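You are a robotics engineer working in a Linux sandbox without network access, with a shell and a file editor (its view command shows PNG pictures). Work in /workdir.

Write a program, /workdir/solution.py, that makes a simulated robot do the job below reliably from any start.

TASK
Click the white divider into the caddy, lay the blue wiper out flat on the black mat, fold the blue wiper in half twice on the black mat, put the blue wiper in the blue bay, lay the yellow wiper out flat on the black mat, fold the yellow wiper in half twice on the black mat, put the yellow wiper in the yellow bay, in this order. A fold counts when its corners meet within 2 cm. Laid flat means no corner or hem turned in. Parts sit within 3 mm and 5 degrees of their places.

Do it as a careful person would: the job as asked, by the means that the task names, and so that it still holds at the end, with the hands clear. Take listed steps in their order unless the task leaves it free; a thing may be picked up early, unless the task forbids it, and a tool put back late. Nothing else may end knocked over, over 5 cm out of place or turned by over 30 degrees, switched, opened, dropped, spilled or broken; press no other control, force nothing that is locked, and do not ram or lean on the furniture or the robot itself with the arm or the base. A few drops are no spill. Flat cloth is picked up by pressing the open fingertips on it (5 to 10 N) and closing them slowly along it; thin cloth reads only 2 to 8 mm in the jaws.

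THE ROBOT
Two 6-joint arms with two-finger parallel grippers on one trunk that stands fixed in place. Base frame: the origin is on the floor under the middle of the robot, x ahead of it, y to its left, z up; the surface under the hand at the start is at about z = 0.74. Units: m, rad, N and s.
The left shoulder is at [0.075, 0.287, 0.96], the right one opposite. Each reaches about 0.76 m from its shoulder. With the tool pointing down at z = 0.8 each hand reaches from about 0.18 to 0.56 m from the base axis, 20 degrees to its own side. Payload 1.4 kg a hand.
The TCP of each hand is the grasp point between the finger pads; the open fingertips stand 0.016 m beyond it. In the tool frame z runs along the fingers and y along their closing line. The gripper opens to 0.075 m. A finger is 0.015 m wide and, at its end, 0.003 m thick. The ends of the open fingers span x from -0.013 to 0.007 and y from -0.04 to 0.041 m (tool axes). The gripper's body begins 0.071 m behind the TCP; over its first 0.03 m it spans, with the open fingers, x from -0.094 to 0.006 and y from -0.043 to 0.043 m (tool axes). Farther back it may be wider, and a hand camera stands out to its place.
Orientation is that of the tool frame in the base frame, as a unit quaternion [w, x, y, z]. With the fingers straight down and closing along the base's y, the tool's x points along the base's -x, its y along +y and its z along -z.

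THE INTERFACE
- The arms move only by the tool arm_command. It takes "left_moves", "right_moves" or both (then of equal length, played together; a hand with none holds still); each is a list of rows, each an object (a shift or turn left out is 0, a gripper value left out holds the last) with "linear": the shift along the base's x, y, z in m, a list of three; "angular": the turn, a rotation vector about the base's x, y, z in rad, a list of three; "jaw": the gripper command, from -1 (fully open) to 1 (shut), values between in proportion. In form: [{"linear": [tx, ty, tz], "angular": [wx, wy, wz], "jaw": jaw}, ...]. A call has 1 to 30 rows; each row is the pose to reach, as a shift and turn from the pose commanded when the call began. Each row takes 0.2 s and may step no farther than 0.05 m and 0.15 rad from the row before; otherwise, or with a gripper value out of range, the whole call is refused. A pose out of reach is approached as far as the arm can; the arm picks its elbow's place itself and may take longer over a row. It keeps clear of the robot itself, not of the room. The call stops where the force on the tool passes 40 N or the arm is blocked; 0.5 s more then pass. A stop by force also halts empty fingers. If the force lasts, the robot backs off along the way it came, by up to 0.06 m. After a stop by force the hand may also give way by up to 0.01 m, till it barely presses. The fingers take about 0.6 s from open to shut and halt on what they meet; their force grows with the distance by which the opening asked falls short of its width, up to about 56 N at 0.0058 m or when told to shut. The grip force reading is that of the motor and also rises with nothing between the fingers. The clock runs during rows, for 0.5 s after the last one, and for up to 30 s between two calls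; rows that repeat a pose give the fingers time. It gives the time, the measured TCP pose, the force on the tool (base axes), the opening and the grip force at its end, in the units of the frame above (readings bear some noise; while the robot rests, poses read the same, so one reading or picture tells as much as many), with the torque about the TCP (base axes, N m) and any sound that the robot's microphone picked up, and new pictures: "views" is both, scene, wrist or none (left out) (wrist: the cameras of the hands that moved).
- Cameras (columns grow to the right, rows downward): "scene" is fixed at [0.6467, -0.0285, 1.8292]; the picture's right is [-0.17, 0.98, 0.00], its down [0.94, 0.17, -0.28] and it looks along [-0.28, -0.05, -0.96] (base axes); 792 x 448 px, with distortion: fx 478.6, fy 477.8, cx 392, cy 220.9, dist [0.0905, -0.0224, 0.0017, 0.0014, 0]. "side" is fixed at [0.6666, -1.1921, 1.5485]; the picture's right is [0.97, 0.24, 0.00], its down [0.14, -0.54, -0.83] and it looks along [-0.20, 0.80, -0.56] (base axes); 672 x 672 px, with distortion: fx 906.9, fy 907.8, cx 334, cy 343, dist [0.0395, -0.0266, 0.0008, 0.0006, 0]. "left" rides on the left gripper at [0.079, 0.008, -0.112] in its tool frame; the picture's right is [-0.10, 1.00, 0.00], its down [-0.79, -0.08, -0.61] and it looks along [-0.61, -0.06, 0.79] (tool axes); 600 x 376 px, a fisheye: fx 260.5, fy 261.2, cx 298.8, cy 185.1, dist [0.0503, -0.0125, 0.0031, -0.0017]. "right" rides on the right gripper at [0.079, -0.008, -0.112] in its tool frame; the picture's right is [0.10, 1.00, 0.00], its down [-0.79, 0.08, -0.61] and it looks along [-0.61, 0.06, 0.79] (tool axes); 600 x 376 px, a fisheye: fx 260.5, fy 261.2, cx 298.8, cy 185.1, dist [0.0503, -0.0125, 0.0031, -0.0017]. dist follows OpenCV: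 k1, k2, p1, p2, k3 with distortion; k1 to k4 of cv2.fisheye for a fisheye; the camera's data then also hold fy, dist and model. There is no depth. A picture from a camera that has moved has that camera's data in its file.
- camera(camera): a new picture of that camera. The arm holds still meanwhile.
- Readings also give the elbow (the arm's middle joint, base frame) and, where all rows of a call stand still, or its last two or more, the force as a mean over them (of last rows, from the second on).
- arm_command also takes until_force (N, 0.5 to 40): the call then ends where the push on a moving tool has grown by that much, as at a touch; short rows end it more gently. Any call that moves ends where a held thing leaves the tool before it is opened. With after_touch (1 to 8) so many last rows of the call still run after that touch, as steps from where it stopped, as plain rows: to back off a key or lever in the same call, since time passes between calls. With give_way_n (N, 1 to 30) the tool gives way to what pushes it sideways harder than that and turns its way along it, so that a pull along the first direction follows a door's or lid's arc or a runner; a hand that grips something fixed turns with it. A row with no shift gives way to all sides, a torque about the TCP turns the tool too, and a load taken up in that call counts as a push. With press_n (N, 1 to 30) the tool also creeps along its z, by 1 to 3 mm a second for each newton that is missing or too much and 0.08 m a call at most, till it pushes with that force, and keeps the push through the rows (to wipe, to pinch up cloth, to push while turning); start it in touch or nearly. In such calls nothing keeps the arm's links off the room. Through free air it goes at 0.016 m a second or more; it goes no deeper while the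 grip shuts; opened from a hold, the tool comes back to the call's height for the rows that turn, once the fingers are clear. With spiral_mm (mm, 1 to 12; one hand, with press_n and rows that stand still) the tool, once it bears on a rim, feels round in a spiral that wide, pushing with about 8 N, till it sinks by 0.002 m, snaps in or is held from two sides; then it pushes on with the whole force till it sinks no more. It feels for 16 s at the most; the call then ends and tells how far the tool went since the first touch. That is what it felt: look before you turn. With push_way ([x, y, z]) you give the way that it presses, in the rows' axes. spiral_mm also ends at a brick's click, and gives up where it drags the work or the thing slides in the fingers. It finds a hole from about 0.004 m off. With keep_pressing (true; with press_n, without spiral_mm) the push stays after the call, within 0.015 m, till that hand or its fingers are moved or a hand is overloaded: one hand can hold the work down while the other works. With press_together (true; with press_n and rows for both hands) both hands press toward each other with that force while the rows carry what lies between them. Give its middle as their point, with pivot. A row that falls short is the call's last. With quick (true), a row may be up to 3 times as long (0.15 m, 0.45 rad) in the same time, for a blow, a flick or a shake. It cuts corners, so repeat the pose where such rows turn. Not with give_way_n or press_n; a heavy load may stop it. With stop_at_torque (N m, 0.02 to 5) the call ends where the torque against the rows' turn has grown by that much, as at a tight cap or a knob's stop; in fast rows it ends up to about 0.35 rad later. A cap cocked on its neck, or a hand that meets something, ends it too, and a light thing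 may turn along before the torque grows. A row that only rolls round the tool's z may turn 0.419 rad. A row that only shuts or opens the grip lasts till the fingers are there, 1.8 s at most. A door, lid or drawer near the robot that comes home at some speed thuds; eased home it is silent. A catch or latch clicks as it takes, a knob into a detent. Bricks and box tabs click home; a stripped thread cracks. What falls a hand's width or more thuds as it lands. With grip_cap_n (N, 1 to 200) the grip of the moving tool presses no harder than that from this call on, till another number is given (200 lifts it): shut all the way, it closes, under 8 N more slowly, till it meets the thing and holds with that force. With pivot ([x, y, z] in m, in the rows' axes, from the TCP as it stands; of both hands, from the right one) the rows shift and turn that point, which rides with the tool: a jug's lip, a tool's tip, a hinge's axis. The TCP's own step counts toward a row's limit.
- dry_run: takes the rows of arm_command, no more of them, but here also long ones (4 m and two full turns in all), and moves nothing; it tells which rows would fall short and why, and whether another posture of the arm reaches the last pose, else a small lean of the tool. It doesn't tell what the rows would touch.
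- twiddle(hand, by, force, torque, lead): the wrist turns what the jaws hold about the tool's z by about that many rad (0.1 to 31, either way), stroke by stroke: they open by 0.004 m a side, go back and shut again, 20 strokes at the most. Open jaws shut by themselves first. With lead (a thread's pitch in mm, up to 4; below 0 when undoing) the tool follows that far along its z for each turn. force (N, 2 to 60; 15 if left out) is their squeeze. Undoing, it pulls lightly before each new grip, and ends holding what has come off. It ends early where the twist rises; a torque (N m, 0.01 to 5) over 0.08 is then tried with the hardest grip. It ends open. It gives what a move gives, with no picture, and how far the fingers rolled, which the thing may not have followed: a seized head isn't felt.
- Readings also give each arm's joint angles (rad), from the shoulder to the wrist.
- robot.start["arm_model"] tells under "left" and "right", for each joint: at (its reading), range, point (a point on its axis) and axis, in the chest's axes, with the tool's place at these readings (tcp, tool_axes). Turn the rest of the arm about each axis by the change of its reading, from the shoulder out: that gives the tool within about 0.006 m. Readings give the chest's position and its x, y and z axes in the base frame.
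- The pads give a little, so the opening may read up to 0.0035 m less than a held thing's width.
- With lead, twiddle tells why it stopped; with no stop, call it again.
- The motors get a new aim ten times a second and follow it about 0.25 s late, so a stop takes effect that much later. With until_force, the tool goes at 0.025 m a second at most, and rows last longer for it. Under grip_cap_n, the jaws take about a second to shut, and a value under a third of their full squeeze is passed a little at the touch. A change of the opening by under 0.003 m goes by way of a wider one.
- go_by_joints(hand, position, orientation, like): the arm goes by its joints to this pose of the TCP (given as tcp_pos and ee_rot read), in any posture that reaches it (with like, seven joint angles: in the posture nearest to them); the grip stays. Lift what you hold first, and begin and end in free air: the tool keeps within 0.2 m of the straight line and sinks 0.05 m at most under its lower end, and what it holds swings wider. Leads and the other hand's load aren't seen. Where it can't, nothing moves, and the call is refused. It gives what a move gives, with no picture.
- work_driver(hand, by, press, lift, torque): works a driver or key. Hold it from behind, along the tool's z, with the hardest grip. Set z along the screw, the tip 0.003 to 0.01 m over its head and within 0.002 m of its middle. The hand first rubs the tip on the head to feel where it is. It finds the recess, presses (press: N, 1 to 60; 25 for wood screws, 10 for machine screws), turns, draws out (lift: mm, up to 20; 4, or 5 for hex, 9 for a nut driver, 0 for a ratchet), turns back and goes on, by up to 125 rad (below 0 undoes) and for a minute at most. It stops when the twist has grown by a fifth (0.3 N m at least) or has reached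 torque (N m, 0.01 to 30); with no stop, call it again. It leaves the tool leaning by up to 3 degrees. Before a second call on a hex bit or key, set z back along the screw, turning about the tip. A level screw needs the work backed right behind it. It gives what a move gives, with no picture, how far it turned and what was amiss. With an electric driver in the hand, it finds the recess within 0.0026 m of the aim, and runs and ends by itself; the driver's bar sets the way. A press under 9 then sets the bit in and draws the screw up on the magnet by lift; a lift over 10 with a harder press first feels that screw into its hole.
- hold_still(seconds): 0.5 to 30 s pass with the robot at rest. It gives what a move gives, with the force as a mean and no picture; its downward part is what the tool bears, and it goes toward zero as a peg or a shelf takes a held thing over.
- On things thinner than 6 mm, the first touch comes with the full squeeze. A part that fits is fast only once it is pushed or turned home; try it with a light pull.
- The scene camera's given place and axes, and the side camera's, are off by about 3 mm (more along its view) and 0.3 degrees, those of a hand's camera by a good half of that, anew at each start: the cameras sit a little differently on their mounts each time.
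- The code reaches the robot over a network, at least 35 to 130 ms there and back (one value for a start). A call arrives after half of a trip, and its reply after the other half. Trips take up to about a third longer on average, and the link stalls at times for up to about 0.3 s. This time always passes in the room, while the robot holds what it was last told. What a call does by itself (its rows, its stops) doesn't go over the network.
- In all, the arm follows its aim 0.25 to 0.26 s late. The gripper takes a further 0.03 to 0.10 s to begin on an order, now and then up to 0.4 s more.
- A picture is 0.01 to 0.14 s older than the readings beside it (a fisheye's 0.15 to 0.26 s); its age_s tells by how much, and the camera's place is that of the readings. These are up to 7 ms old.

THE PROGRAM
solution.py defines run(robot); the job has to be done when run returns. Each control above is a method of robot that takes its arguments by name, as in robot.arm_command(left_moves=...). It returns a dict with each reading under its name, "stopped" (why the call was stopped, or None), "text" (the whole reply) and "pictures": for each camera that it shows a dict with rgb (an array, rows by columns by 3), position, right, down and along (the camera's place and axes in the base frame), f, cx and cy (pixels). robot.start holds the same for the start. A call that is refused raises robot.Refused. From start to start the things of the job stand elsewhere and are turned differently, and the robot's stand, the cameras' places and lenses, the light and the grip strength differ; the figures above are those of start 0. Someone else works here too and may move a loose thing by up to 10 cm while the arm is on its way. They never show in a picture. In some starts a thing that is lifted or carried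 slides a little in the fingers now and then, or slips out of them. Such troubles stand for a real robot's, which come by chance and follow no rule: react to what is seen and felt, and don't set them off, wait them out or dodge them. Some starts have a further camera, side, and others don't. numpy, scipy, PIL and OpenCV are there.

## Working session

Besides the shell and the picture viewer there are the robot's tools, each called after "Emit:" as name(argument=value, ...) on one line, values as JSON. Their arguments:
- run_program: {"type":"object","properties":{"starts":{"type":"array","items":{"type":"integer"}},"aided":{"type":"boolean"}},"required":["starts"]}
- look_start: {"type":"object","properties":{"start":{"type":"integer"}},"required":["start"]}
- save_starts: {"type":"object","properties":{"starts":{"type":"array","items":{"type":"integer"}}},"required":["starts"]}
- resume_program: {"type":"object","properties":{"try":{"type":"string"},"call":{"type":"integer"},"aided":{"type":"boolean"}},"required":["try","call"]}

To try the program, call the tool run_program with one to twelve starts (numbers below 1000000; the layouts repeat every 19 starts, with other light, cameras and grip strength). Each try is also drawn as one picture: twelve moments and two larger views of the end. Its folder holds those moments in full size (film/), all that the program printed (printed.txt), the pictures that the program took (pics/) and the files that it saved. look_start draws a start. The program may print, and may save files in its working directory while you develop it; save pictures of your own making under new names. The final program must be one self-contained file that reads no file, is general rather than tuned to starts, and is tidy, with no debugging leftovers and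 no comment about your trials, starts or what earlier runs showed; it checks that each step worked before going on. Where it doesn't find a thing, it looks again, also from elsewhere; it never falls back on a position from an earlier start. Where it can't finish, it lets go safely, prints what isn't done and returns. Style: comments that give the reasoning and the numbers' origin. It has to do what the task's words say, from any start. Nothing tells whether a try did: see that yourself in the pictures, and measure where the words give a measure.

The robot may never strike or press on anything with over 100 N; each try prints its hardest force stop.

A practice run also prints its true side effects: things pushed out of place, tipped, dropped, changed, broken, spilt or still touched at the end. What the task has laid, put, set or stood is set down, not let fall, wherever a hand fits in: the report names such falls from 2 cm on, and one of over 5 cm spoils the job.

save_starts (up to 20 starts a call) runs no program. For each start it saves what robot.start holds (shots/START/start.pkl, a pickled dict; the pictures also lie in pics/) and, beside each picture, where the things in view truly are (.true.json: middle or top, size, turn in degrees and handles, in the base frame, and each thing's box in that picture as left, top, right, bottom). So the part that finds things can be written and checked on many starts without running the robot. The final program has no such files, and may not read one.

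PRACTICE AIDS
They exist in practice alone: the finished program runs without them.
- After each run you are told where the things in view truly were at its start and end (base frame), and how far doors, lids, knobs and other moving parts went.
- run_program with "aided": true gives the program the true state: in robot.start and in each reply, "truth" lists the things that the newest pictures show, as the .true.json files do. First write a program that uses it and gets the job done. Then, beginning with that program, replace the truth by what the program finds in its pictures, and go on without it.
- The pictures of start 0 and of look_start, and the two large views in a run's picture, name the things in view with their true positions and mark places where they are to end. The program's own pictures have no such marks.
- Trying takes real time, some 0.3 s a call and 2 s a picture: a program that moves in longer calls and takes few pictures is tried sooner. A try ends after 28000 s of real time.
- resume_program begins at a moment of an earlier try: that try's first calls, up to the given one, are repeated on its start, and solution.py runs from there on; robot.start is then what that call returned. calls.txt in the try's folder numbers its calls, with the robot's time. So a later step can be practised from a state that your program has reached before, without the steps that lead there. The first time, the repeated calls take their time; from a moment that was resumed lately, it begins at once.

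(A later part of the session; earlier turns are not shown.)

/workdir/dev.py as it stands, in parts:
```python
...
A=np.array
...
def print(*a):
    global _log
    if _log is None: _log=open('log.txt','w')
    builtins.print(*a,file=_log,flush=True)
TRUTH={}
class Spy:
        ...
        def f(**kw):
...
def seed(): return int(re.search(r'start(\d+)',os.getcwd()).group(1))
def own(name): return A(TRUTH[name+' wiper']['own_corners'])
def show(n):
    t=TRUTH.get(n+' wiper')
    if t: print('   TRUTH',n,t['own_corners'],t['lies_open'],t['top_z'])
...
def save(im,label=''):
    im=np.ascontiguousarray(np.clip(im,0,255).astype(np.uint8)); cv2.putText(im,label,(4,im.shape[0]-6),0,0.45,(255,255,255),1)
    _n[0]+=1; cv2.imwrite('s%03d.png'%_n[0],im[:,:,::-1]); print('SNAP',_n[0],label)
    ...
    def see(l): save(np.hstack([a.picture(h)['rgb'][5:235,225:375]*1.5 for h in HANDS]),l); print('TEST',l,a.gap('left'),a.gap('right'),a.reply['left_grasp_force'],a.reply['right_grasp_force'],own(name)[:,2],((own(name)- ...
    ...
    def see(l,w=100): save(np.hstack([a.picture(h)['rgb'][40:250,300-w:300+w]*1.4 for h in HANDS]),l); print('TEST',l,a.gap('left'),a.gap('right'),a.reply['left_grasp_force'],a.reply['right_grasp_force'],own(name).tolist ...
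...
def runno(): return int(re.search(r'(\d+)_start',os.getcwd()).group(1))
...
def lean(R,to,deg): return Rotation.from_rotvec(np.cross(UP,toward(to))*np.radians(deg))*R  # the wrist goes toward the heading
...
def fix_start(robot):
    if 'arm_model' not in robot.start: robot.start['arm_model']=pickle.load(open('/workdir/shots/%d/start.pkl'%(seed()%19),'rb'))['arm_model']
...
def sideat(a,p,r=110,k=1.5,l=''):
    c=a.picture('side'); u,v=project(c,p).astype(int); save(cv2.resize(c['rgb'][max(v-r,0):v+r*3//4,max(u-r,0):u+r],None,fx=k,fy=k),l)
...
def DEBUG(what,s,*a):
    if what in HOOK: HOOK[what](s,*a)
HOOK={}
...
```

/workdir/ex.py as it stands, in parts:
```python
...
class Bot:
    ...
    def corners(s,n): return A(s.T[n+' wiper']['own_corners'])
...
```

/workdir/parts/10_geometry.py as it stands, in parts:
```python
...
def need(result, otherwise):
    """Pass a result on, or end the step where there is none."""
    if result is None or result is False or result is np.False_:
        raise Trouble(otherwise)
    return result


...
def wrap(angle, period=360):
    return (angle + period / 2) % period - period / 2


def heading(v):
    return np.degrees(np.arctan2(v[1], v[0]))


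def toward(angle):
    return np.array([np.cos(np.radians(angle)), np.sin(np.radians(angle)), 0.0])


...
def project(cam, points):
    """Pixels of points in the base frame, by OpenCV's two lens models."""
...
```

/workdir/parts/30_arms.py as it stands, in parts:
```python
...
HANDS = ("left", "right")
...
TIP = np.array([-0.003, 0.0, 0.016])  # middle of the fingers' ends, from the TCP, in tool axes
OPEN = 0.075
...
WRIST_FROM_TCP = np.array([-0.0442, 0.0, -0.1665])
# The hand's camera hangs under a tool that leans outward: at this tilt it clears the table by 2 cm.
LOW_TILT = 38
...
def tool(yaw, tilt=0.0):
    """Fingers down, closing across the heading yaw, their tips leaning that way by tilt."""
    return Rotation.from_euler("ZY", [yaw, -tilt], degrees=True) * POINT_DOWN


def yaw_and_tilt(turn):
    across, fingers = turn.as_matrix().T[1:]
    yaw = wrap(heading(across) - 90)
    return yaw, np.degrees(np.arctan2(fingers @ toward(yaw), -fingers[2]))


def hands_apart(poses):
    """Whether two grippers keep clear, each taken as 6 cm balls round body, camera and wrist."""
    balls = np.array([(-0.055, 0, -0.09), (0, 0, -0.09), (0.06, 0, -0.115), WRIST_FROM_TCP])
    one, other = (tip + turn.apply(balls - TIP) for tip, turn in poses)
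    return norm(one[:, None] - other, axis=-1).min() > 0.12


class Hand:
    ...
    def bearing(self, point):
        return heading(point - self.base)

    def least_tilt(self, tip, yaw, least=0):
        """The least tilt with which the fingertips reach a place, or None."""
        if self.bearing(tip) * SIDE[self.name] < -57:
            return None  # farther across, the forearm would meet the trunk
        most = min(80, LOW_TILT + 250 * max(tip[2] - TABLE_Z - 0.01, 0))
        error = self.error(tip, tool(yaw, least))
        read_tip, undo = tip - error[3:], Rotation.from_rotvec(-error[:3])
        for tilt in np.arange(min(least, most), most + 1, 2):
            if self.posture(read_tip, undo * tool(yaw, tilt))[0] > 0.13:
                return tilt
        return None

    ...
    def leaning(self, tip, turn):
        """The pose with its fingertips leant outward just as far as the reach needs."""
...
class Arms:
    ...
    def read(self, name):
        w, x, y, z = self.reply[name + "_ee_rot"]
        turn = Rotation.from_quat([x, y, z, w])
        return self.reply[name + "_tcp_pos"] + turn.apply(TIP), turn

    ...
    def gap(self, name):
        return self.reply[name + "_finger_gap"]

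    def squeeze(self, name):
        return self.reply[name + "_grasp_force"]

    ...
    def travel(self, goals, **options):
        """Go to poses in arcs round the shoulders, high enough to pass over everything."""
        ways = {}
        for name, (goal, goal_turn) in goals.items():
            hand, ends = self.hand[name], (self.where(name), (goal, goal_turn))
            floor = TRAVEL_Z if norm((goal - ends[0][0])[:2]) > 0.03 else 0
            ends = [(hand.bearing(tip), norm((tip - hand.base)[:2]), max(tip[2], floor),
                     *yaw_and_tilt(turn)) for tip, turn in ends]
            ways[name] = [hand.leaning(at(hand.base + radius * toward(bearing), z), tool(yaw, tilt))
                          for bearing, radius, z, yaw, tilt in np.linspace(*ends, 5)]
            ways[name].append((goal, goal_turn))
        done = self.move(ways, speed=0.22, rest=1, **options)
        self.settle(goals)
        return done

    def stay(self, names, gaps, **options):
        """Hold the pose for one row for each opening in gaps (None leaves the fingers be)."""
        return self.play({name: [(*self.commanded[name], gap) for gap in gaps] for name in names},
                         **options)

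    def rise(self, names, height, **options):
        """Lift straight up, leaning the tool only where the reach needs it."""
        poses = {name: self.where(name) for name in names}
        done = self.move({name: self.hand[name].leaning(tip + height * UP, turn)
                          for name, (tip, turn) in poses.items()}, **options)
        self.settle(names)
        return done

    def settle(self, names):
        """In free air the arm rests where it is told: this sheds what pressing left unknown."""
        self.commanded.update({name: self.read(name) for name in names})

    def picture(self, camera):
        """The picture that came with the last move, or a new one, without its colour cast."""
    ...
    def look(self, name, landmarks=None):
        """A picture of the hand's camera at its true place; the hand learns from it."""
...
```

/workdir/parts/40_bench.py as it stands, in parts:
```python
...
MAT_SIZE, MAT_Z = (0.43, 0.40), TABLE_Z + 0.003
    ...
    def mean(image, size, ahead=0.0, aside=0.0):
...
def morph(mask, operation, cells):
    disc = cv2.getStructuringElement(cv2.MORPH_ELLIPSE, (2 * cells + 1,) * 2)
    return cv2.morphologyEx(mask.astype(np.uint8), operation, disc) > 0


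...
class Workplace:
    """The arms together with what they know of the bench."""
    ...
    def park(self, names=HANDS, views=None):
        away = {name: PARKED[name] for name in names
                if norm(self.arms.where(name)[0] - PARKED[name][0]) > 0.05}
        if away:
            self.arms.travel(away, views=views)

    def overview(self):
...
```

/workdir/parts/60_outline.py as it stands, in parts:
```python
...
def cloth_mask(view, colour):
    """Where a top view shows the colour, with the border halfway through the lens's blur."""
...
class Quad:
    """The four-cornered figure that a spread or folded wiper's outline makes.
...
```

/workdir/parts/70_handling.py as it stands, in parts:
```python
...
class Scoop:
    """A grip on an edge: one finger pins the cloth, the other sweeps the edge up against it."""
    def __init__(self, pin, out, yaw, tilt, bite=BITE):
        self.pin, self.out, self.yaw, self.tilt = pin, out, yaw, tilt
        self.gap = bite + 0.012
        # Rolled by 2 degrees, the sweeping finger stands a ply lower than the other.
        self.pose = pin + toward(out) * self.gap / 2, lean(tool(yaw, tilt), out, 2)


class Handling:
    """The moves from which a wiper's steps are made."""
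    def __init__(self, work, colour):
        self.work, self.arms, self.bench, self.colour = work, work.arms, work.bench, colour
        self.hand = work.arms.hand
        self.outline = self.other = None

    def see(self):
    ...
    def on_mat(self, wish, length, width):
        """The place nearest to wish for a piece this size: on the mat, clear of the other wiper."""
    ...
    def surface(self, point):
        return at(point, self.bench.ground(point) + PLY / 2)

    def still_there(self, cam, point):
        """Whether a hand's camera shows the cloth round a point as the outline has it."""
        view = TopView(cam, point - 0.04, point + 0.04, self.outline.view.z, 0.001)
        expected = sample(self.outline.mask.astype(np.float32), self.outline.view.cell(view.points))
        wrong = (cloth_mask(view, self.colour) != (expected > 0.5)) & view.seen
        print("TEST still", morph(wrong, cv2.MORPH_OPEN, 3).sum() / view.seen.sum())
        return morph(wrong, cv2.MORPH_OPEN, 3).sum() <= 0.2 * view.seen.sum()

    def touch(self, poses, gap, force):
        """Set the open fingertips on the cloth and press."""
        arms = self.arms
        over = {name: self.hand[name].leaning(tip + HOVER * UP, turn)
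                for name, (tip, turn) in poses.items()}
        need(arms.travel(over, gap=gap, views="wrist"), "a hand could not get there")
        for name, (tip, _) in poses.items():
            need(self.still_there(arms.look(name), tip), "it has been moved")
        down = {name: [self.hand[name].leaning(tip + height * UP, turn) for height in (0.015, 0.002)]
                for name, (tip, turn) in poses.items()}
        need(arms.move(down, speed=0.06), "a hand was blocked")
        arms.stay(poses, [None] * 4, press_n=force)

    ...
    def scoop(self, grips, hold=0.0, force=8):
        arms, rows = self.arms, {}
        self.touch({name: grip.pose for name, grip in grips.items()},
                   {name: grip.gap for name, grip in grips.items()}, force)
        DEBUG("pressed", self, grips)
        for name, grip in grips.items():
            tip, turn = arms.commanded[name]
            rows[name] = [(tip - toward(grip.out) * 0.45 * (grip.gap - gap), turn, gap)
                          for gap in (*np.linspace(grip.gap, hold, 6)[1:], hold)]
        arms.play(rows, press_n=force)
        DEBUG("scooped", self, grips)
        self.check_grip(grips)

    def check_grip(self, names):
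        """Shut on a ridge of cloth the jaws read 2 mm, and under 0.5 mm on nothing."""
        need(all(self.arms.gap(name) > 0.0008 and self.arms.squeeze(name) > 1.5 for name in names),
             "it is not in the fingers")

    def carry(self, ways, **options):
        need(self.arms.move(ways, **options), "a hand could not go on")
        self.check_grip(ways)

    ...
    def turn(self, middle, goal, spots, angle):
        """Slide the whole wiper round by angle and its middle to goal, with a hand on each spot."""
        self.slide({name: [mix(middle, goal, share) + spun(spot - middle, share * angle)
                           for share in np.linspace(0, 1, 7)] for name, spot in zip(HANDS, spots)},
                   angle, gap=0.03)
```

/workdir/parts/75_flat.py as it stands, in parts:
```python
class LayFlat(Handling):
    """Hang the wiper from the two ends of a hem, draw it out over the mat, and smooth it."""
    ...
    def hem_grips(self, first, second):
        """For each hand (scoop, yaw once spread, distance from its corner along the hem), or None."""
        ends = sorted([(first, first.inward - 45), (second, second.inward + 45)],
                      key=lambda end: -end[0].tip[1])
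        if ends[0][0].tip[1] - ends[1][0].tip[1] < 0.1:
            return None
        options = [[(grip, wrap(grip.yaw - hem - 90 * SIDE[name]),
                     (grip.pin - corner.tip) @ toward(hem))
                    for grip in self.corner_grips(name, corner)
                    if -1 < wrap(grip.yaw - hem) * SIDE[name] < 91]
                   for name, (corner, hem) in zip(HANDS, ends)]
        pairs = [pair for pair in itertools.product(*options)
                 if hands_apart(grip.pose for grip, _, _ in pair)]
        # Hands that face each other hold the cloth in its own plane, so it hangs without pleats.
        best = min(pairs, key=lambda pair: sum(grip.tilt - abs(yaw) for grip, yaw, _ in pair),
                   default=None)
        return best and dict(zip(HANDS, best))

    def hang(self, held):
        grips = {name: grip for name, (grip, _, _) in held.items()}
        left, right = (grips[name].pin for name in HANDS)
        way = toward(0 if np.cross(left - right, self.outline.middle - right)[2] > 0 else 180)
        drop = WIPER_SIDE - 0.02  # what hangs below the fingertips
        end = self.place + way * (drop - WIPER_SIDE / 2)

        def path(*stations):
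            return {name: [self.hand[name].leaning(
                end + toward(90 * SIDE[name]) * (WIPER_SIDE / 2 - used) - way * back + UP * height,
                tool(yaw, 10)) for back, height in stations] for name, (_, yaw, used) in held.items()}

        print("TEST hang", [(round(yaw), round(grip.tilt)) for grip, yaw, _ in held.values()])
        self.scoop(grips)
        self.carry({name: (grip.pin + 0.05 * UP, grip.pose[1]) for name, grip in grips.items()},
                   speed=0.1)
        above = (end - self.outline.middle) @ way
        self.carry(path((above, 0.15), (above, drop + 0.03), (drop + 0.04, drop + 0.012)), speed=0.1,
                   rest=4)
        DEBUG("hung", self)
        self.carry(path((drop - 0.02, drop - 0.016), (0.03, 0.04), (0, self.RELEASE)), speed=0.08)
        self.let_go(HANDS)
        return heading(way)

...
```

View /workdir/tmp/a.png

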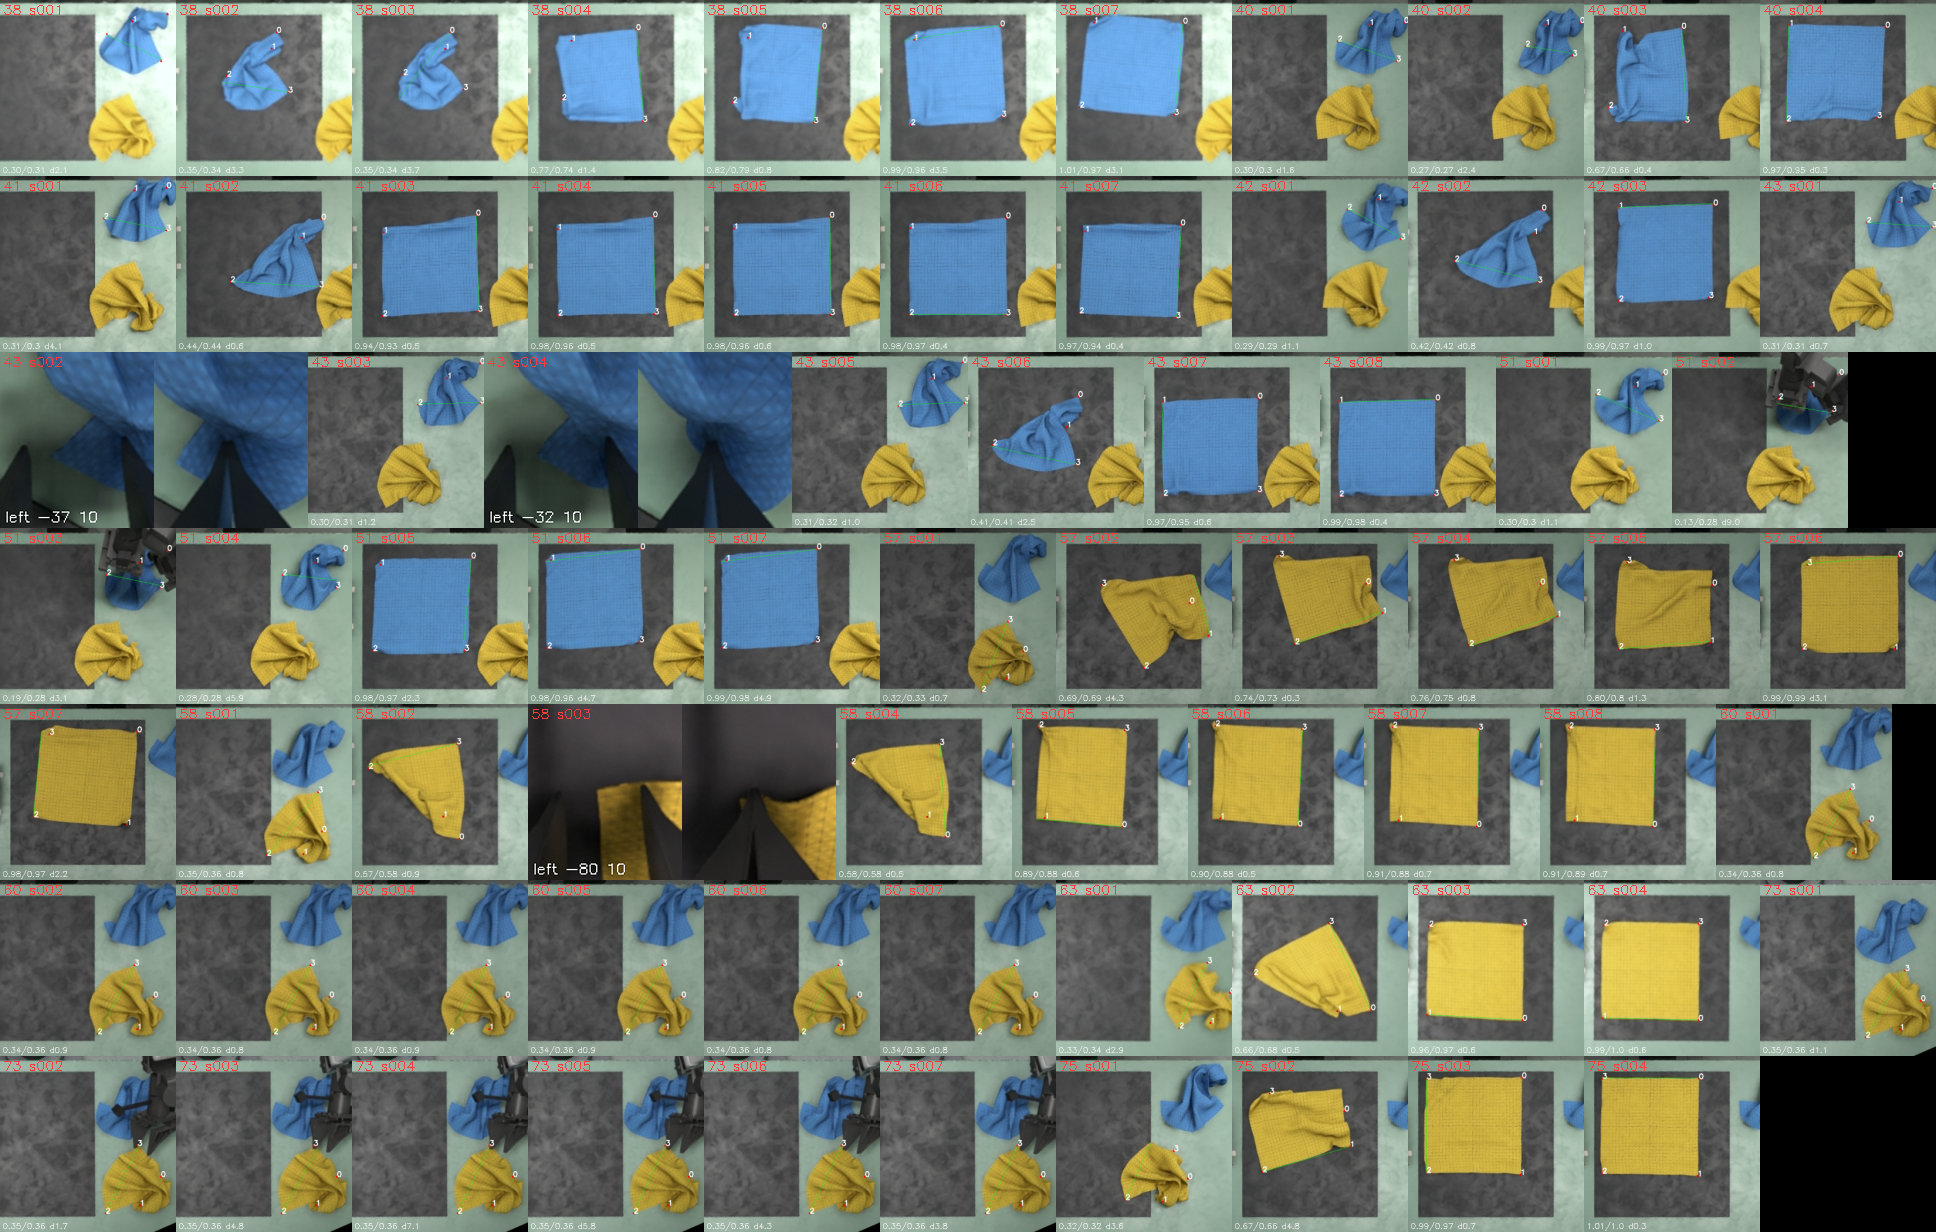

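```bash
cd /workdir && for s in 38 40 51 73; do echo == $s; grep -B1 -E ">> " runs/068_start$s/log.txt | grep -v '^--' | sed -E 's/ F\[[^]]*\]//g; s/ t[0-9]+\(\+[0-9.]+\)//; s/out of reach, approached as far as the arm can//' | cut -c1-150 | head -10; done; grep -E "still|look|>>" runs/068_start60/log.txt | head -4; grep -h "TEST still" runs/068*/log.txt | awk '{printf "%.2f\n",$3}' | sort -n | uniq -c | tr '\n' ' '; grep -E "SNAP|^#" runs/068_start41/log.txt | grep -B1 SNAP | grep '^#' | cut -c1-5 | tr '\n' ' ';  grep -E "SNAP|^#" runs/068_start51/log.txt | grep -B1 SNAP | grep '^#' | cut -c1-5 | tr '\n' ' '; ls runs/068_start41/film runs/068_start60/pics | head -30 | tr '\n' ' '
```

```text
== 38
#20 spread/hang/carry/glide | l [0.4715, -0.0132, 0.7632] gap 1.8 g56 | r [0.4483, -0.1563, 0.7714] gap 2.3 g56
      >> left hand : row 1 (row 1: the arm would meet the other arm; short by 0.01 m and 0.0 rad)
== 40
#10 spread/hang/carry/glide | l [0.3597, 0.2992, 0.7646] gap 2.1 g49 | r [0.353, 0.1522, 0.7589] gap 1.6 g42
      >> right hand : row 1 (row 1: the arm can't take that pose from this posture; short by 0.008 m and 0.0 rad)
== 51
#10 spread/hang/carry/glide | l [0.3948, 0.2385, 0.7712] gap 1.6 g59 | r [0.3479, 0.1156, 0.7692] gap 2.3 g59
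      >> right hand : row 1 (row 1: the arm would meet the other arm; short by 0.009 m and 0.0 rad)
#13 overview/park/travel/glide | l [0.393, 0.2384, 0.8385] gap 49.5 g0 | r [0.3505, 0.1198, 0.8348] gap 50.0 g0
      >> stopped in row 1 (left hand): the arm was blocked (arm near the other arm); the commanded pose is now the measured one
#14 g/scoop/touch/travel/glide | l [0.393, 0.2384, 0.8386] gap 39.7 g0 | r [0.3506, 0.1193, 0.8339] gap 40.2 g0
      >> stopped in row 1 (left hand): the arm was blocked (arm near the other arm); the commanded pose is now the measured one
#17 overview/park/travel/glide | l [0.394, 0.2394, 0.9065] gap 49.8 g0 | r [0.3489, 0.1205, 0.9076] gap 50.0 g0
      >> stopped in row 2 (left hand): the arm was blocked (arm near the other arm); the commanded pose is now the measured one
#18 g/scoop/touch/travel/glide | l [0.3945, 0.2394, 0.9069] gap 39.7 g0 | r [0.3488, 0.1203, 0.9069] gap 39.8 g0
      >> stopped in row 2 (left hand): the arm was blocked (arm near the other arm); the commanded pose is now the measured one
== 73
#9 spread/tow/carry/glide | l [0.5551, 0.3249, 0.7709] gap 2.0 g32
      >> left hand : row 6 (row 6: joint 6 at its end (1 is at the shoulder); short by 0.011 m and 0.14 rad)
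#12 overview/park/travel/glide | l [0.5366, 0.3313, 0.8339] gap 49.8 g0
      >> left hand : row 3 (row 3: joint 6 at its end (1 is at the shoulder); short by 0.001 m and 0.052 rad)
#14 w/scoop/touch/travel/glide | l [0.5344, 0.335, 0.8333] gap 47.9 g0
      >> left hand : row 2 (row 2: joint 6 at its end (1 is at the shoulder); short by 0.001 m and 0.122 rad)
#16 put_down/rise/glide | l [0.5339, 0.337, 0.8459] gap 49.8 g0
      >> left hand : row 3 (row 3: joint 6 at its end (1 is at the shoulder); short by 0.007 m and 0.122 rad)
#17 overview/park/travel/glide | l [0.5325, 0.3383, 0.8448] gap 49.8 g0
      >> left hand : row 1 (row 1: joint 4, 6 at its end (1 is at the shoulder); short by 0.002 m and 0.087 rad)
TEST still 0.2807498856881573
TEST still 0.2819692120103643
TEST still 0.2804012345679012
TEST still 0.2777777777777778
     41 0.00      14 0.01       8 0.02       2 0.03       5 0.04       4 0.05       3 0.06       4 0.07       1 0.08       2 0.09       1 0.10       1 0.17       1 0.19       7 0.28 #1 ov #13 o #25 o #31 o #37 o #43 o #55 o #1 ov #13 o #17 o #21 o #35 o #48 o #53 o runs/068_start41/film: 00_0s.png 01_7s.png 02_23s.png 03_37s.png 04_50s.png 05_64s.png 06_87s.png 07_99s.png 08_118s.png 09_137s.png 10_165s.png 11_178s.png  runs/068_start60/pics: 000_left.json 000_left.png 000_right.json 000_right.png 000_scene.json 000_scene.png 000_side.json 000_side.png 001_scene.json 001_scene.png 002_scene.json 002_scene.png 003_scene.json 003_scene.png 004_right.json 
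```

```bash
cd /workdir && ls runs/068_start{38,41,51,57,58}/pics/000_side.png; python3 - <<'E'
p='parts/30_arms.py'; s=open(p).read()
s=s.replace('''            return None  # farther across, the forearm would meet the trunk
''','''            return None  # farther across, the forearm would meet the trunk
        if abs(yaw - self.bearing(tip)) > MOST_TWIST:
            return None
''')
s=s.replace('''# The hand's camera hangs under''','''MOST_TWIST = 104  # the wrist rolls by 118 degrees either way; leaning the tool uses up the rest
# The hand's camera hangs under''')
s=s.replace('''            ends = [(hand.bearing(tip), norm((tip - hand.base)[:2]), max(tip[2], floor),
                     *yaw_and_tilt(turn)) for tip, turn in ends]
''','''            ends = np.array([(hand.bearing(tip), norm((tip - hand.base)[:2]), max(tip[2], floor),
                              *yaw_and_tilt(turn)) for tip, turn in ends])
            ends[:, 3] = ends[:, 0] + np.clip(wrap(ends[:, 3] - ends[:, 0]), -MOST_TWIST, MOST_TWIST)
''')
s=s.replace('''    def stay(self''','''    def untangle(self, name, tip, turn):
        """Let the robot find its own way to a pose, where a straight one has failed."""
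        try:
            self.reply = self.robot.go_by_joints(hand=name, position=(tip - turn.apply(TIP)).tolist(),
                                                 orientation=np.roll(turn.as_quat(), 1).tolist())
        except self.robot.Refused as refusal:
            print(f"The {name} arm finds no way: {refusal}")
        self.settle([name])

    def stay(self''')
open(p,'w').write(s)
p='parts/40_bench.py'; s=open(p).read()
s=s.replace('''        if away:
            self.arms.travel(away, views=views)
''','''        if away and not self.arms.travel(away, views=views):
            for name, pose in away.items():
                if not self.arms.travel({name: pose}):
                    self.arms.untangle(name, *pose)
''')
open(p,'w').write(s)
p='parts/70_handling.py'; s=open(p).read()
s=s.replace('''        # Rolled by 2 degrees, the sweeping finger stands a ply lower than the other.
        self.pose = pin + toward(out) * self.gap / 2, lean(tool(yaw, tilt), out, 2)
''','''        self.shut = pin, tool(yaw, tilt)

    def pose(self, misses):
        """Rolled by 2 degrees, the sweeping finger stands a ply lower than the other. A miss
        means that it rode over the edge, or else that the other did not pin: try both ways."""
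        return (self.pin + toward(self.out) * self.gap / 2,
                lean(self.shut[1], self.out, (2, 4, 0.5)[misses % 3]))
''')
s=s.replace("{name: grip.pose for name, grip in grips.items()}","{name: grip.pose(self.misses[name]) for name, grip in grips.items()}")
s=s.replace("        self.outline = self.other = None\n","        self.outline = self.other = self.doubted = None\n        self.misses = dict.fromkeys(HANDS, 0)\n")
s=s.replace('''        DEBUG("scooped", self, grips)
''','''        DEBUG("scooped", self, grips)
        self.misses.update({name: (self.misses[name] + 1) * (not self.holds(name)) for name in grips})
''')
a=s.index("    def check_grip"); b=s.index("    def carry")
s=s[:a]+'''    def holds(self, name):
        """Shut on a ridge of cloth the jaws read 2 mm, and under 0.5 mm on nothing."""
        return self.arms.gap(name) > 0.0008 and self.arms.squeeze(name) > 1.5

    def check_grip(self, names):
        need(all(map(self.holds, names)), "it is not in the fingers")

'''+s[b:]
a=s.index("        wrong = (cloth_mask"); b=s.index("    def touch")
s=s[:a]+'''        found = cloth_mask(view, self.colour)
        missing, extra = (morph(wrong & view.seen, cv2.MORPH_OPEN, 3).sum() / (view.seen.sum() + 1)
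                          for wrong in (~found & (expected > 0.5), found & (expected < 0.5)))
        print("TEST still", round(missing, 2), round(extra, 2))
        # Seen aslant, a heap also covers ground behind it. If the next overview shows the wiper
        # where it was, the alarm is not believed again.
        unmoved = self.doubted is not None and norm(self.doubted - self.outline.middle) < 0.004
        if unmoved or (missing < 0.1 and extra < 0.2):
            return True
        self.doubted = self.outline.middle
        return False

'''+s[b:]
open(p,'w').write(s)
p='parts/75_flat.py'; s=open(p).read()
s=s.replace("hands_apart(grip.pose for","hands_apart(grip.shut for").replace('''        self.carry({name: (grip.pin + 0.05 * UP, grip.pose[1]) for name, grip in grips.items()},
                   speed=0.1)''','''        self.carry({name: self.hand[name].leaning(grip.pin + 0.05 * UP, grip.shut[1])
                    for name, grip in grips.items()}, speed=0.1)''')
open(p,'w').write(s)
E
cat > solution.py <<'E'
import sys; sys.path.insert(0,'/workdir')
from dev import *
@guard
def run(robot):
    fix_start(robot); w=Workplace(robot); col='blue' if seed()<57 else 'yellow'; f=LayFlat(w,col); a=w.arms; o=f.see(); f.place=f.on_mat(A([.435,-.03,MAT_Z]),.285,.285)
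    def peek(i,l,h='right'):
        p=own(col)[i]; a.travel({h:a.hand[h].leaning(at(p,0.775)+[-0.045,-0.03,0],tool(35,25))},gap=OPEN,views='wrist'); c=a.look(h); u,v=project(c,own(col)[i]).astype(int)
        save(cv2.resize(c['rgb'][max(v-60,0):v+40,u-80:u+80]*1.5,None,fx=3,fy=3,interpolation=cv2.INTER_CUBIC),l); show(col)
    def hung(s):
        for h in HANDS: save(a.picture(h)['rgb'][:260,170:430]*1.4,h)
        try: sideat(a,own(col).mean(0),130,1.5)
        except Exception: pass
        show(col)
    HOOK['hung']=hung
    peek(1,'before'); o=f.see()
    K=[min(o.corners,key=lambda k:norm(k.tip-own(col)[i])) for i in (2,3)]; q=Quad(o)
    for k,i in zip(K,(1,2)): k.tip=q.corners[i]; k.inward=heading(q.middle-k.tip)
    f.hang(f.hem_grips(*K)); f.see(); peek(1,'after')
E
```

```text
runs/068_start38/pics/000_side.png
runs/068_start41/pics/000_side.png
runs/068_start51/pics/000_side.png
runs/068_start57/pics/000_side.png
runs/068_start58/pics/000_side.png
```

Emit:
resume_program(try="068_start51", call=35, aided=true)

```text
start 51: the program ran to its end; ended at 140 s after 21 calls; force stops 0; side effects: none; picture: runs/069_start51/film.png
truly, at the start (base frame, m): white divider middle [0.445, -0.379, 0.771], turned -2.0 degrees; blue wiper middle [0.338, 0.187, 0.762], its own corners [[0.276, 0.274, 0.741], [0.312, 0.191, 0.741], [0.335, 0.076, 0.744], [0.413, 0.261, 0.743]], 30% lying open; black mat top [0.47, -0.14, 0.743], turned -90.0 degrees; blue bay top [0.356, -0.51, 0.744], turned -90.0 degrees; yellow wiper middle [0.592, 0.119, 0.759], its own corners [[0.548, 0.188, 0.741], [0.638, 0.135, 0.741], [0.677, 0.041, 0.744], [0.482, 0.132, 0.741]], 33% lying open; yellow bay top [0.544, -0.51, 0.744], turned -90.0 degrees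; wiper caddy middle [0.45, -0.51, 0.758], turned -90.0 degrees
truly, at the end (base frame, m): white divider middle [0.445, -0.379, 0.771], turned -2.0 degrees; blue wiper middle [0.417, -0.176, 0.745], its own corners [[0.27, -0.033, 0.744], [0.286, -0.317, 0.744], [0.549, -0.313, 0.746], [0.546, -0.045, 0.744]], 97% lying open; black mat top [0.47, -0.14, 0.743], turned -90.0 degrees; blue bay top [0.356, -0.51, 0.744], turned -90.0 degrees; yellow wiper middle [0.592, 0.119, 0.759], its own corners [[0.548, 0.188, 0.741], [0.638, 0.135, 0.741], [0.677, 0.041, 0.744], [0.482, 0.132, 0.741]], 33% lying open; yellow bay top [0.544, -0.51, 0.744], turned -90.0 degrees; wiper caddy middle [0.45, -0.51, 0.758], turned -90.0 degrees; folded blue t-shirt middle [0.452, 0.751, 0.769], turned -89.0 degrees; folded blue t-shirt middle [0.46, 0.742, 0.749], turned -91.0 degrees
```

Emit:
resume_program(try="068_start41", call=43, aided=true)

```text
start 41: the program ran to its end; ended at 182 s after 21 calls; force stops 0; side effects: none; picture: runs/070_start41/film.png
truly, at the start (base frame, m): white divider middle [0.37, -0.37, 0.771], turned 0.0 degrees; blue wiper middle [0.247, 0.204, 0.76], its own corners [[0.194, 0.272, 0.741], [0.202, 0.175, 0.741], [0.285, 0.087, 0.741], [0.32, 0.271, 0.743]], 30% lying open; black mat top [0.42, -0.14, 0.743], turned -90.0 degrees; blue bay top [0.306, -0.51, 0.744], turned -90.0 degrees; yellow wiper middle [0.544, 0.17, 0.757], its own corners [[0.505, 0.233, 0.741], [0.6, 0.185, 0.741], [0.614, 0.068, 0.748], [0.411, 0.177, 0.741]], 36% lying open; yellow bay top [0.494, -0.51, 0.744], turned -90.0 degrees; wiper caddy middle [0.4, -0.51, 0.758], turned -90.0 degrees
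truly, at the end (base frame, m): white divider middle [0.37, -0.37, 0.771], turned 0.0 degrees; blue wiper middle [0.426, -0.101, 0.744], its own corners [[0.285, 0.046, 0.744], [0.284, -0.241, 0.744], [0.566, -0.242, 0.745], [0.564, 0.034, 0.744]], 98% lying open; black mat top [0.42, -0.14, 0.743], turned -90.0 degrees; blue bay top [0.306, -0.51, 0.744], turned -90.0 degrees; yellow wiper middle [0.541, 0.164, 0.757], its own corners [[0.505, 0.233, 0.741], [0.6, 0.185, 0.741], [0.606, 0.046, 0.744], [0.417, 0.152, 0.741]], 37% lying open; yellow bay top [0.494, -0.51, 0.744], turned -90.0 degrees; wiper caddy middle [0.4, -0.51, 0.758], turned -90.0 degrees; folded blue t-shirt middle [0.402, 0.751, 0.769], turned -89.0 degrees; folded blue t-shirt middle [0.41, 0.742, 0.749], turned -91.0 degrees
```

```bash
cd /workdir && ./lg '0[67][90]_start[45]1' 260 'TRUTH|Error|>>|TEST h'
```

```text
16:16:14
== 069_start51 56 140.2 s
TRUTH blue [[0.298, -0.018, 0.744], [0.318, -0.286, 0.744], [0.572, -0.308, 0.745], [0.571, -0.038, 0.744]] 0.97 0.756
>> right hand out of reach, approached as far as the arm can: row 18 (row 18: the arm would meet the robot's body; short by 0.014 m and 0.0 rad)
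TRUTH blue [[0.298, -0.018, 0.744], [0.318, -0.286, 0.744], [0.572, -0.308, 0.745], [0.571, -0.038, 0.744]] 0.97 0.756
TRUTH blue [[0.298, -0.018, 0.744], [0.318, -0.286, 0.744], [0.572, -0.308, 0.745], [0.571, -0.038, 0.744]] 0.97 0.756
hang [(-45, 30), (90, 10)]
TRUTH blue [[0.189, -0.026, 0.753], [0.24, -0.284, 0.766], [0.224, -0.31, 1.008], [0.23, -0.051, 0.995]] 0.14 1.019
TRUTH blue [[0.27, -0.033, 0.744], [0.286, -0.317, 0.744], [0.549, -0.313, 0.746], [0.546, -0.045, 0.744]] 0.97 0.758
>> right hand out of reach, approached as far as the arm can: row 18 (row 18: the arm would meet the robot's body; short by 0.014 m and 0.0 rad)
TRUTH blue [[0.27, -0.033, 0.744], [0.286, -0.317, 0.744], [0.549, -0.313, 0.746], [0.546, -0.045, 0.744]] 0.97 0.758
== 070_start41 64 182.5 s
TRUTH blue [[0.283, 0.002, 0.744], [0.314, -0.281, 0.744], [0.569, -0.283, 0.744], [0.57, 0.002, 0.75]] 0.97 0.759
>> right hand out of reach, approached as far as the arm can: row 18 (row 18: the arm would meet the robot's body; short by 0.017 m and 0.0 rad)
TRUTH blue [[0.283, 0.002, 0.744], [0.314, -0.281, 0.744], [0.569, -0.283, 0.744], [0.57, 0.002, 0.75]] 0.97 0.759
TRUTH blue [[0.283, 0.002, 0.744], [0.314, -0.281, 0.744], [0.569, -0.283, 0.744], [0.57, 0.002, 0.75]] 0.97 0.759
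hang [(-45, 26), (90, 10)]
TRUTH blue [[0.237, 0.061, 0.759], [0.268, -0.221, 0.744], [0.245, -0.244, 1.011], [0.247, 0.018, 0.992]] 0.15 1.014
TRUTH blue [[0.285, 0.046, 0.744], [0.284, -0.241, 0.744], [0.566, -0.242, 0.745], [0.564, 0.034, 0.744]] 0.98 0.753
>> right hand out of reach, approached as far as the arm can: row 12 (row 12: the arm would meet the robot's body; short by 0.004 m and 0.07 rad)
TRUTH blue [[0.285, 0.046, 0.744], [0.284, -0.241, 0.744], [0.566, -0.242, 0.745], [0.564, 0.034, 0.744]] 0.98 0.753
```

View /workdir/tmp/a.png

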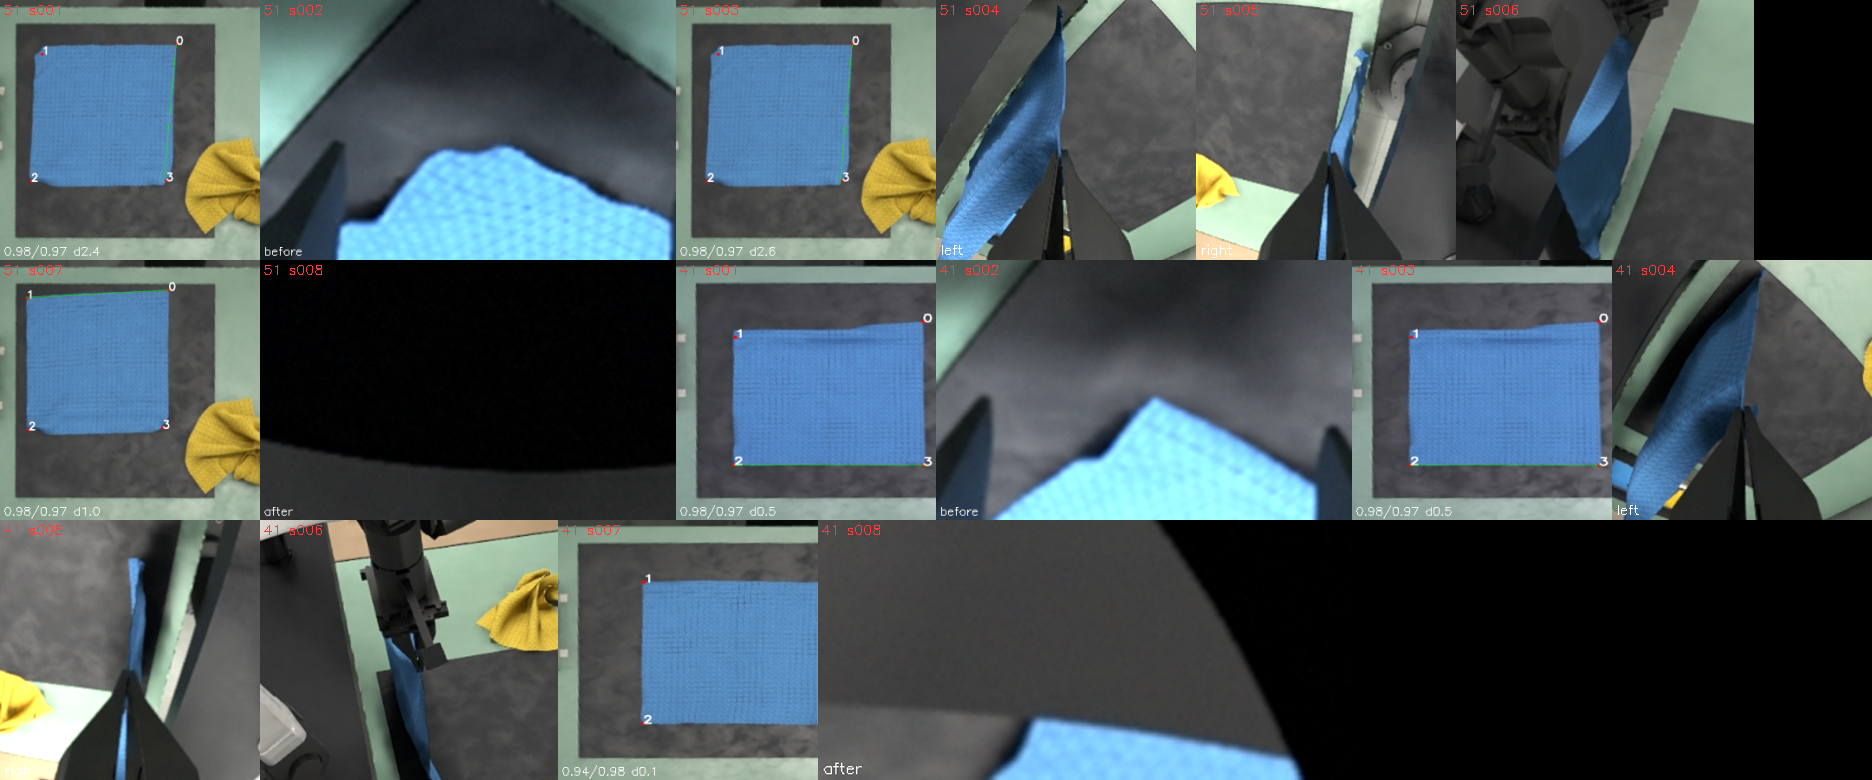

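```bash
cd /workdir && cat > solution.py <<'E'
import sys; sys.path.insert(0,'/workdir')
from dev import *
@guard
def run(robot):
    fix_start(robot); w=Workplace(robot); col='blue'; f=LayFlat(w,col); a=w.arms; HOOK.clear()
    V={71:[(.028,0,0,0),(.028,0,25,0)],72:[(.028,.0045,25,0),(.028,.004,25,6)],73:[(.045,0,25,0),(.016,0,25,0)]}[runno()]
    for h,i,(bite,hold,T,cap) in zip(HANDS,(3,0),V):
        o=Handling.__dict__['see'](f) if 0 else dev_see(f); q=Quad(o); K=q.corners[i]; j=norm(own(col)-K,axis=1).argmin(); C=own(col)
        g=Scoop(f.surface(K+toward(q.angle)*bite-SIDE[h]*toward(q.angle+90)*0.016),q.angle+180,q.angle-90*SIDE[h],10,bite)
        try: f.scoop({h:g},hold)
        except Trouble as e: print('TEST',e)
        if cap: a.stay([h],[0]*8,grip_cap_n=cap,press_n=6)
        a.rise([h],0.026,speed=0.06,views='wrist'); save(a.picture(h)['rgb'][70:230,230:370]*1.4,str((bite,hold,T,cap)))
        if T: robot.hold_still(seconds=T)
        print('TEST',h,bite,hold,T,cap,'gap',a.gap(h),a.squeeze(h))
        a.stay([h],[.025,.05,.05,.05,.05],views='wrist',**({'grip_cap_n':200} if cap else {})); save(a.picture(h)['rgb'][70:250,200:400]*1.4,'open'); print('TEST',((own(col)-C)[j]*1e3).round(),TRUTH['blue wiper']['top_z'])
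        robot.hold_still(seconds=30); a.picture(h); print('TEST later',((own(col)-C)[j]*1e3).round(),TRUTH['blue wiper']['top_z'])
        a.rise([h],0.05)
import dev; dev_see=dev._see
E
python3 - <<'E'
import cv2,glob
f=sorted(glob.glob('/workdir/runs/070_start41/pics/*scene.png'))[1]; cv2.imwrite('/workdir/tmp/b.png',cv2.resize(cv2.imread(f),None,fx=.7,fy=.7))
E
```

```text
(no output)
```

Emit:
resume_program(try="013_start2", call=46, aided=true)

```text
start 2: the program ran to its end; ended at 269 s after 23 calls; force stops 0; side effects: none; picture: runs/071_start2/film.png
truly, at the start (base frame, m): white divider middle [0.424, -0.333, 0.771], turned 2.0 degrees; blue wiper middle [0.321, 0.248, 0.762], its own corners [[0.276, 0.338, 0.741], [0.282, 0.236, 0.741], [0.331, 0.142, 0.741], [0.39, 0.315, 0.743]], 30% lying open; black mat top [0.47, -0.09, 0.743], turned -90.0 degrees; blue bay top [0.356, -0.46, 0.744], turned -90.0 degrees; yellow wiper middle [0.576, 0.195, 0.758], its own corners [[0.566, 0.26, 0.741], [0.625, 0.181, 0.741], [0.621, 0.081, 0.744], [0.458, 0.233, 0.741]], 33% lying open; yellow bay top [0.544, -0.46, 0.744], turned -90.0 degrees; wiper caddy middle [0.45, -0.46, 0.758], turned -90.0 degrees
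truly, at the end (base frame, m): white divider middle [0.424, -0.333, 0.771], turned 2.0 degrees; blue wiper middle [0.408, -0.119, 0.745], its own corners [[0.265, 0.021, 0.748], [0.274, -0.255, 0.75], [0.55, -0.259, 0.748], [0.549, 0.022, 0.744]], 98% lying open; black mat top [0.47, -0.09, 0.743], turned -90.0 degrees; blue bay top [0.356, -0.46, 0.744], turned -90.0 degrees; yellow wiper middle [0.576, 0.195, 0.758], its own corners [[0.566, 0.26, 0.741], [0.625, 0.181, 0.741], [0.621, 0.081, 0.744], [0.458, 0.233, 0.741]], 33% lying open; yellow bay top [0.544, -0.46, 0.744], turned -90.0 degrees; wiper caddy middle [0.45, -0.46, 0.758], turned -90.0 degrees; folded blue t-shirt middle [0.452, 0.801, 0.769], turned -89.0 degrees
```

Emit:
resume_program(try="013_start2", call=46, aided=true)

```text
start 2: the program ran to its end; ended at 297 s after 25 calls; force stops 0; side effects: none; picture: runs/072_start2/film.png
truly, at the start (base frame, m): white divider middle [0.424, -0.333, 0.771], turned 2.0 degrees; blue wiper middle [0.321, 0.248, 0.762], its own corners [[0.276, 0.338, 0.741], [0.282, 0.236, 0.741], [0.331, 0.142, 0.741], [0.39, 0.315, 0.743]], 30% lying open; black mat top [0.47, -0.09, 0.743], turned -90.0 degrees; blue bay top [0.356, -0.46, 0.744], turned -90.0 degrees; yellow wiper middle [0.576, 0.195, 0.758], its own corners [[0.566, 0.26, 0.741], [0.625, 0.181, 0.741], [0.621, 0.081, 0.744], [0.458, 0.233, 0.741]], 33% lying open; yellow bay top [0.544, -0.46, 0.744], turned -90.0 degrees; wiper caddy middle [0.45, -0.46, 0.758], turned -90.0 degrees
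truly, at the end (base frame, m): white divider middle [0.424, -0.333, 0.771], turned 2.0 degrees; blue wiper middle [0.407, -0.121, 0.745], its own corners [[0.263, 0.015, 0.753], [0.275, -0.259, 0.759], [0.55, -0.259, 0.748], [0.548, 0.021, 0.744]], 98% lying open; black mat top [0.47, -0.09, 0.743], turned -90.0 degrees; blue bay top [0.356, -0.46, 0.744], turned -90.0 degrees; yellow wiper middle [0.576, 0.195, 0.758], its own corners [[0.566, 0.26, 0.741], [0.625, 0.181, 0.741], [0.621, 0.081, 0.744], [0.458, 0.233, 0.741]], 33% lying open; yellow bay top [0.544, -0.46, 0.744], turned -90.0 degrees; wiper caddy middle [0.45, -0.46, 0.758], turned -90.0 degrees; folded blue t-shirt middle [0.452, 0.801, 0.769], turned -89.0 degrees
```

Emit:
resume_program(try="013_start2", call=46, aided=true)

```text
start 2: the program ran to its end; ended at 294 s after 24 calls; force stops 0; side effects: none; picture: runs/073_start2/film.png
truly, at the start (base frame, m): white divider middle [0.424, -0.333, 0.771], turned 2.0 degrees; blue wiper middle [0.321, 0.248, 0.762], its own corners [[0.276, 0.338, 0.741], [0.282, 0.236, 0.741], [0.331, 0.142, 0.741], [0.39, 0.315, 0.743]], 30% lying open; black mat top [0.47, -0.09, 0.743], turned -90.0 degrees; blue bay top [0.356, -0.46, 0.744], turned -90.0 degrees; yellow wiper middle [0.576, 0.195, 0.758], its own corners [[0.566, 0.26, 0.741], [0.625, 0.181, 0.741], [0.621, 0.081, 0.744], [0.458, 0.233, 0.741]], 33% lying open; yellow bay top [0.544, -0.46, 0.744], turned -90.0 degrees; wiper caddy middle [0.45, -0.46, 0.758], turned -90.0 degrees
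truly, at the end (base frame, m): white divider middle [0.424, -0.333, 0.771], turned 2.0 degrees; blue wiper middle [0.405, -0.12, 0.745], its own corners [[0.275, 0.022, 0.753], [0.264, -0.256, 0.75], [0.544, -0.262, 0.748], [0.548, 0.02, 0.744]], 97% lying open; black mat top [0.47, -0.09, 0.743], turned -90.0 degrees; blue bay top [0.356, -0.46, 0.744], turned -90.0 degrees; yellow wiper middle [0.576, 0.195, 0.758], its own corners [[0.566, 0.26, 0.741], [0.625, 0.181, 0.741], [0.621, 0.081, 0.744], [0.458, 0.233, 0.741]], 33% lying open; yellow bay top [0.544, -0.46, 0.744], turned -90.0 degrees; wiper caddy middle [0.45, -0.46, 0.758], turned -90.0 degrees; folded blue t-shirt middle [0.452, 0.801, 0.769], turned -89.0 degrees
```

```bash
cd /workdir && cp tmp/b.png runs/073_start2/s099.png; ./lg '07[123]' 280 'Error|>>|TEST'
```

```text
16:22:27
== 071_start2 69 268.9 s
left 0.028 0 0 0 gap 0.0018 42.9
[ 0. -2.  7.] 0.753
later [ 0. -2.  7.] 0.753
right 0.028 0 25 0 gap 0.0017 38.6
[4. 2. 6.] 0.752
later [4. 2. 6.] 0.752
== 072_start2 71 296.7 s
left 0.028 0.0045 25 0 gap 0.0031 0.6
[ 0. -5. 10.] 0.755
later [ 0. -5. 10.] 0.755
right 0.028 0.004 25 6 gap 0.0017 8.5
[ 6. -4. 15.] 0.759
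later [ 6. -4. 15.] 0.759
== 073_start2 70 293.8 s
left 0.045 0 25 0 gap 0.0026 54.5
[11. -4.  8.] 0.755
later [11. -4.  8.] 0.755
it is not in the fingers
right 0.016 0 25 0 gap 0.0007 51.8
[-5. -3.  6.] 0.753
later [-5. -3.  6.] 0.753
```

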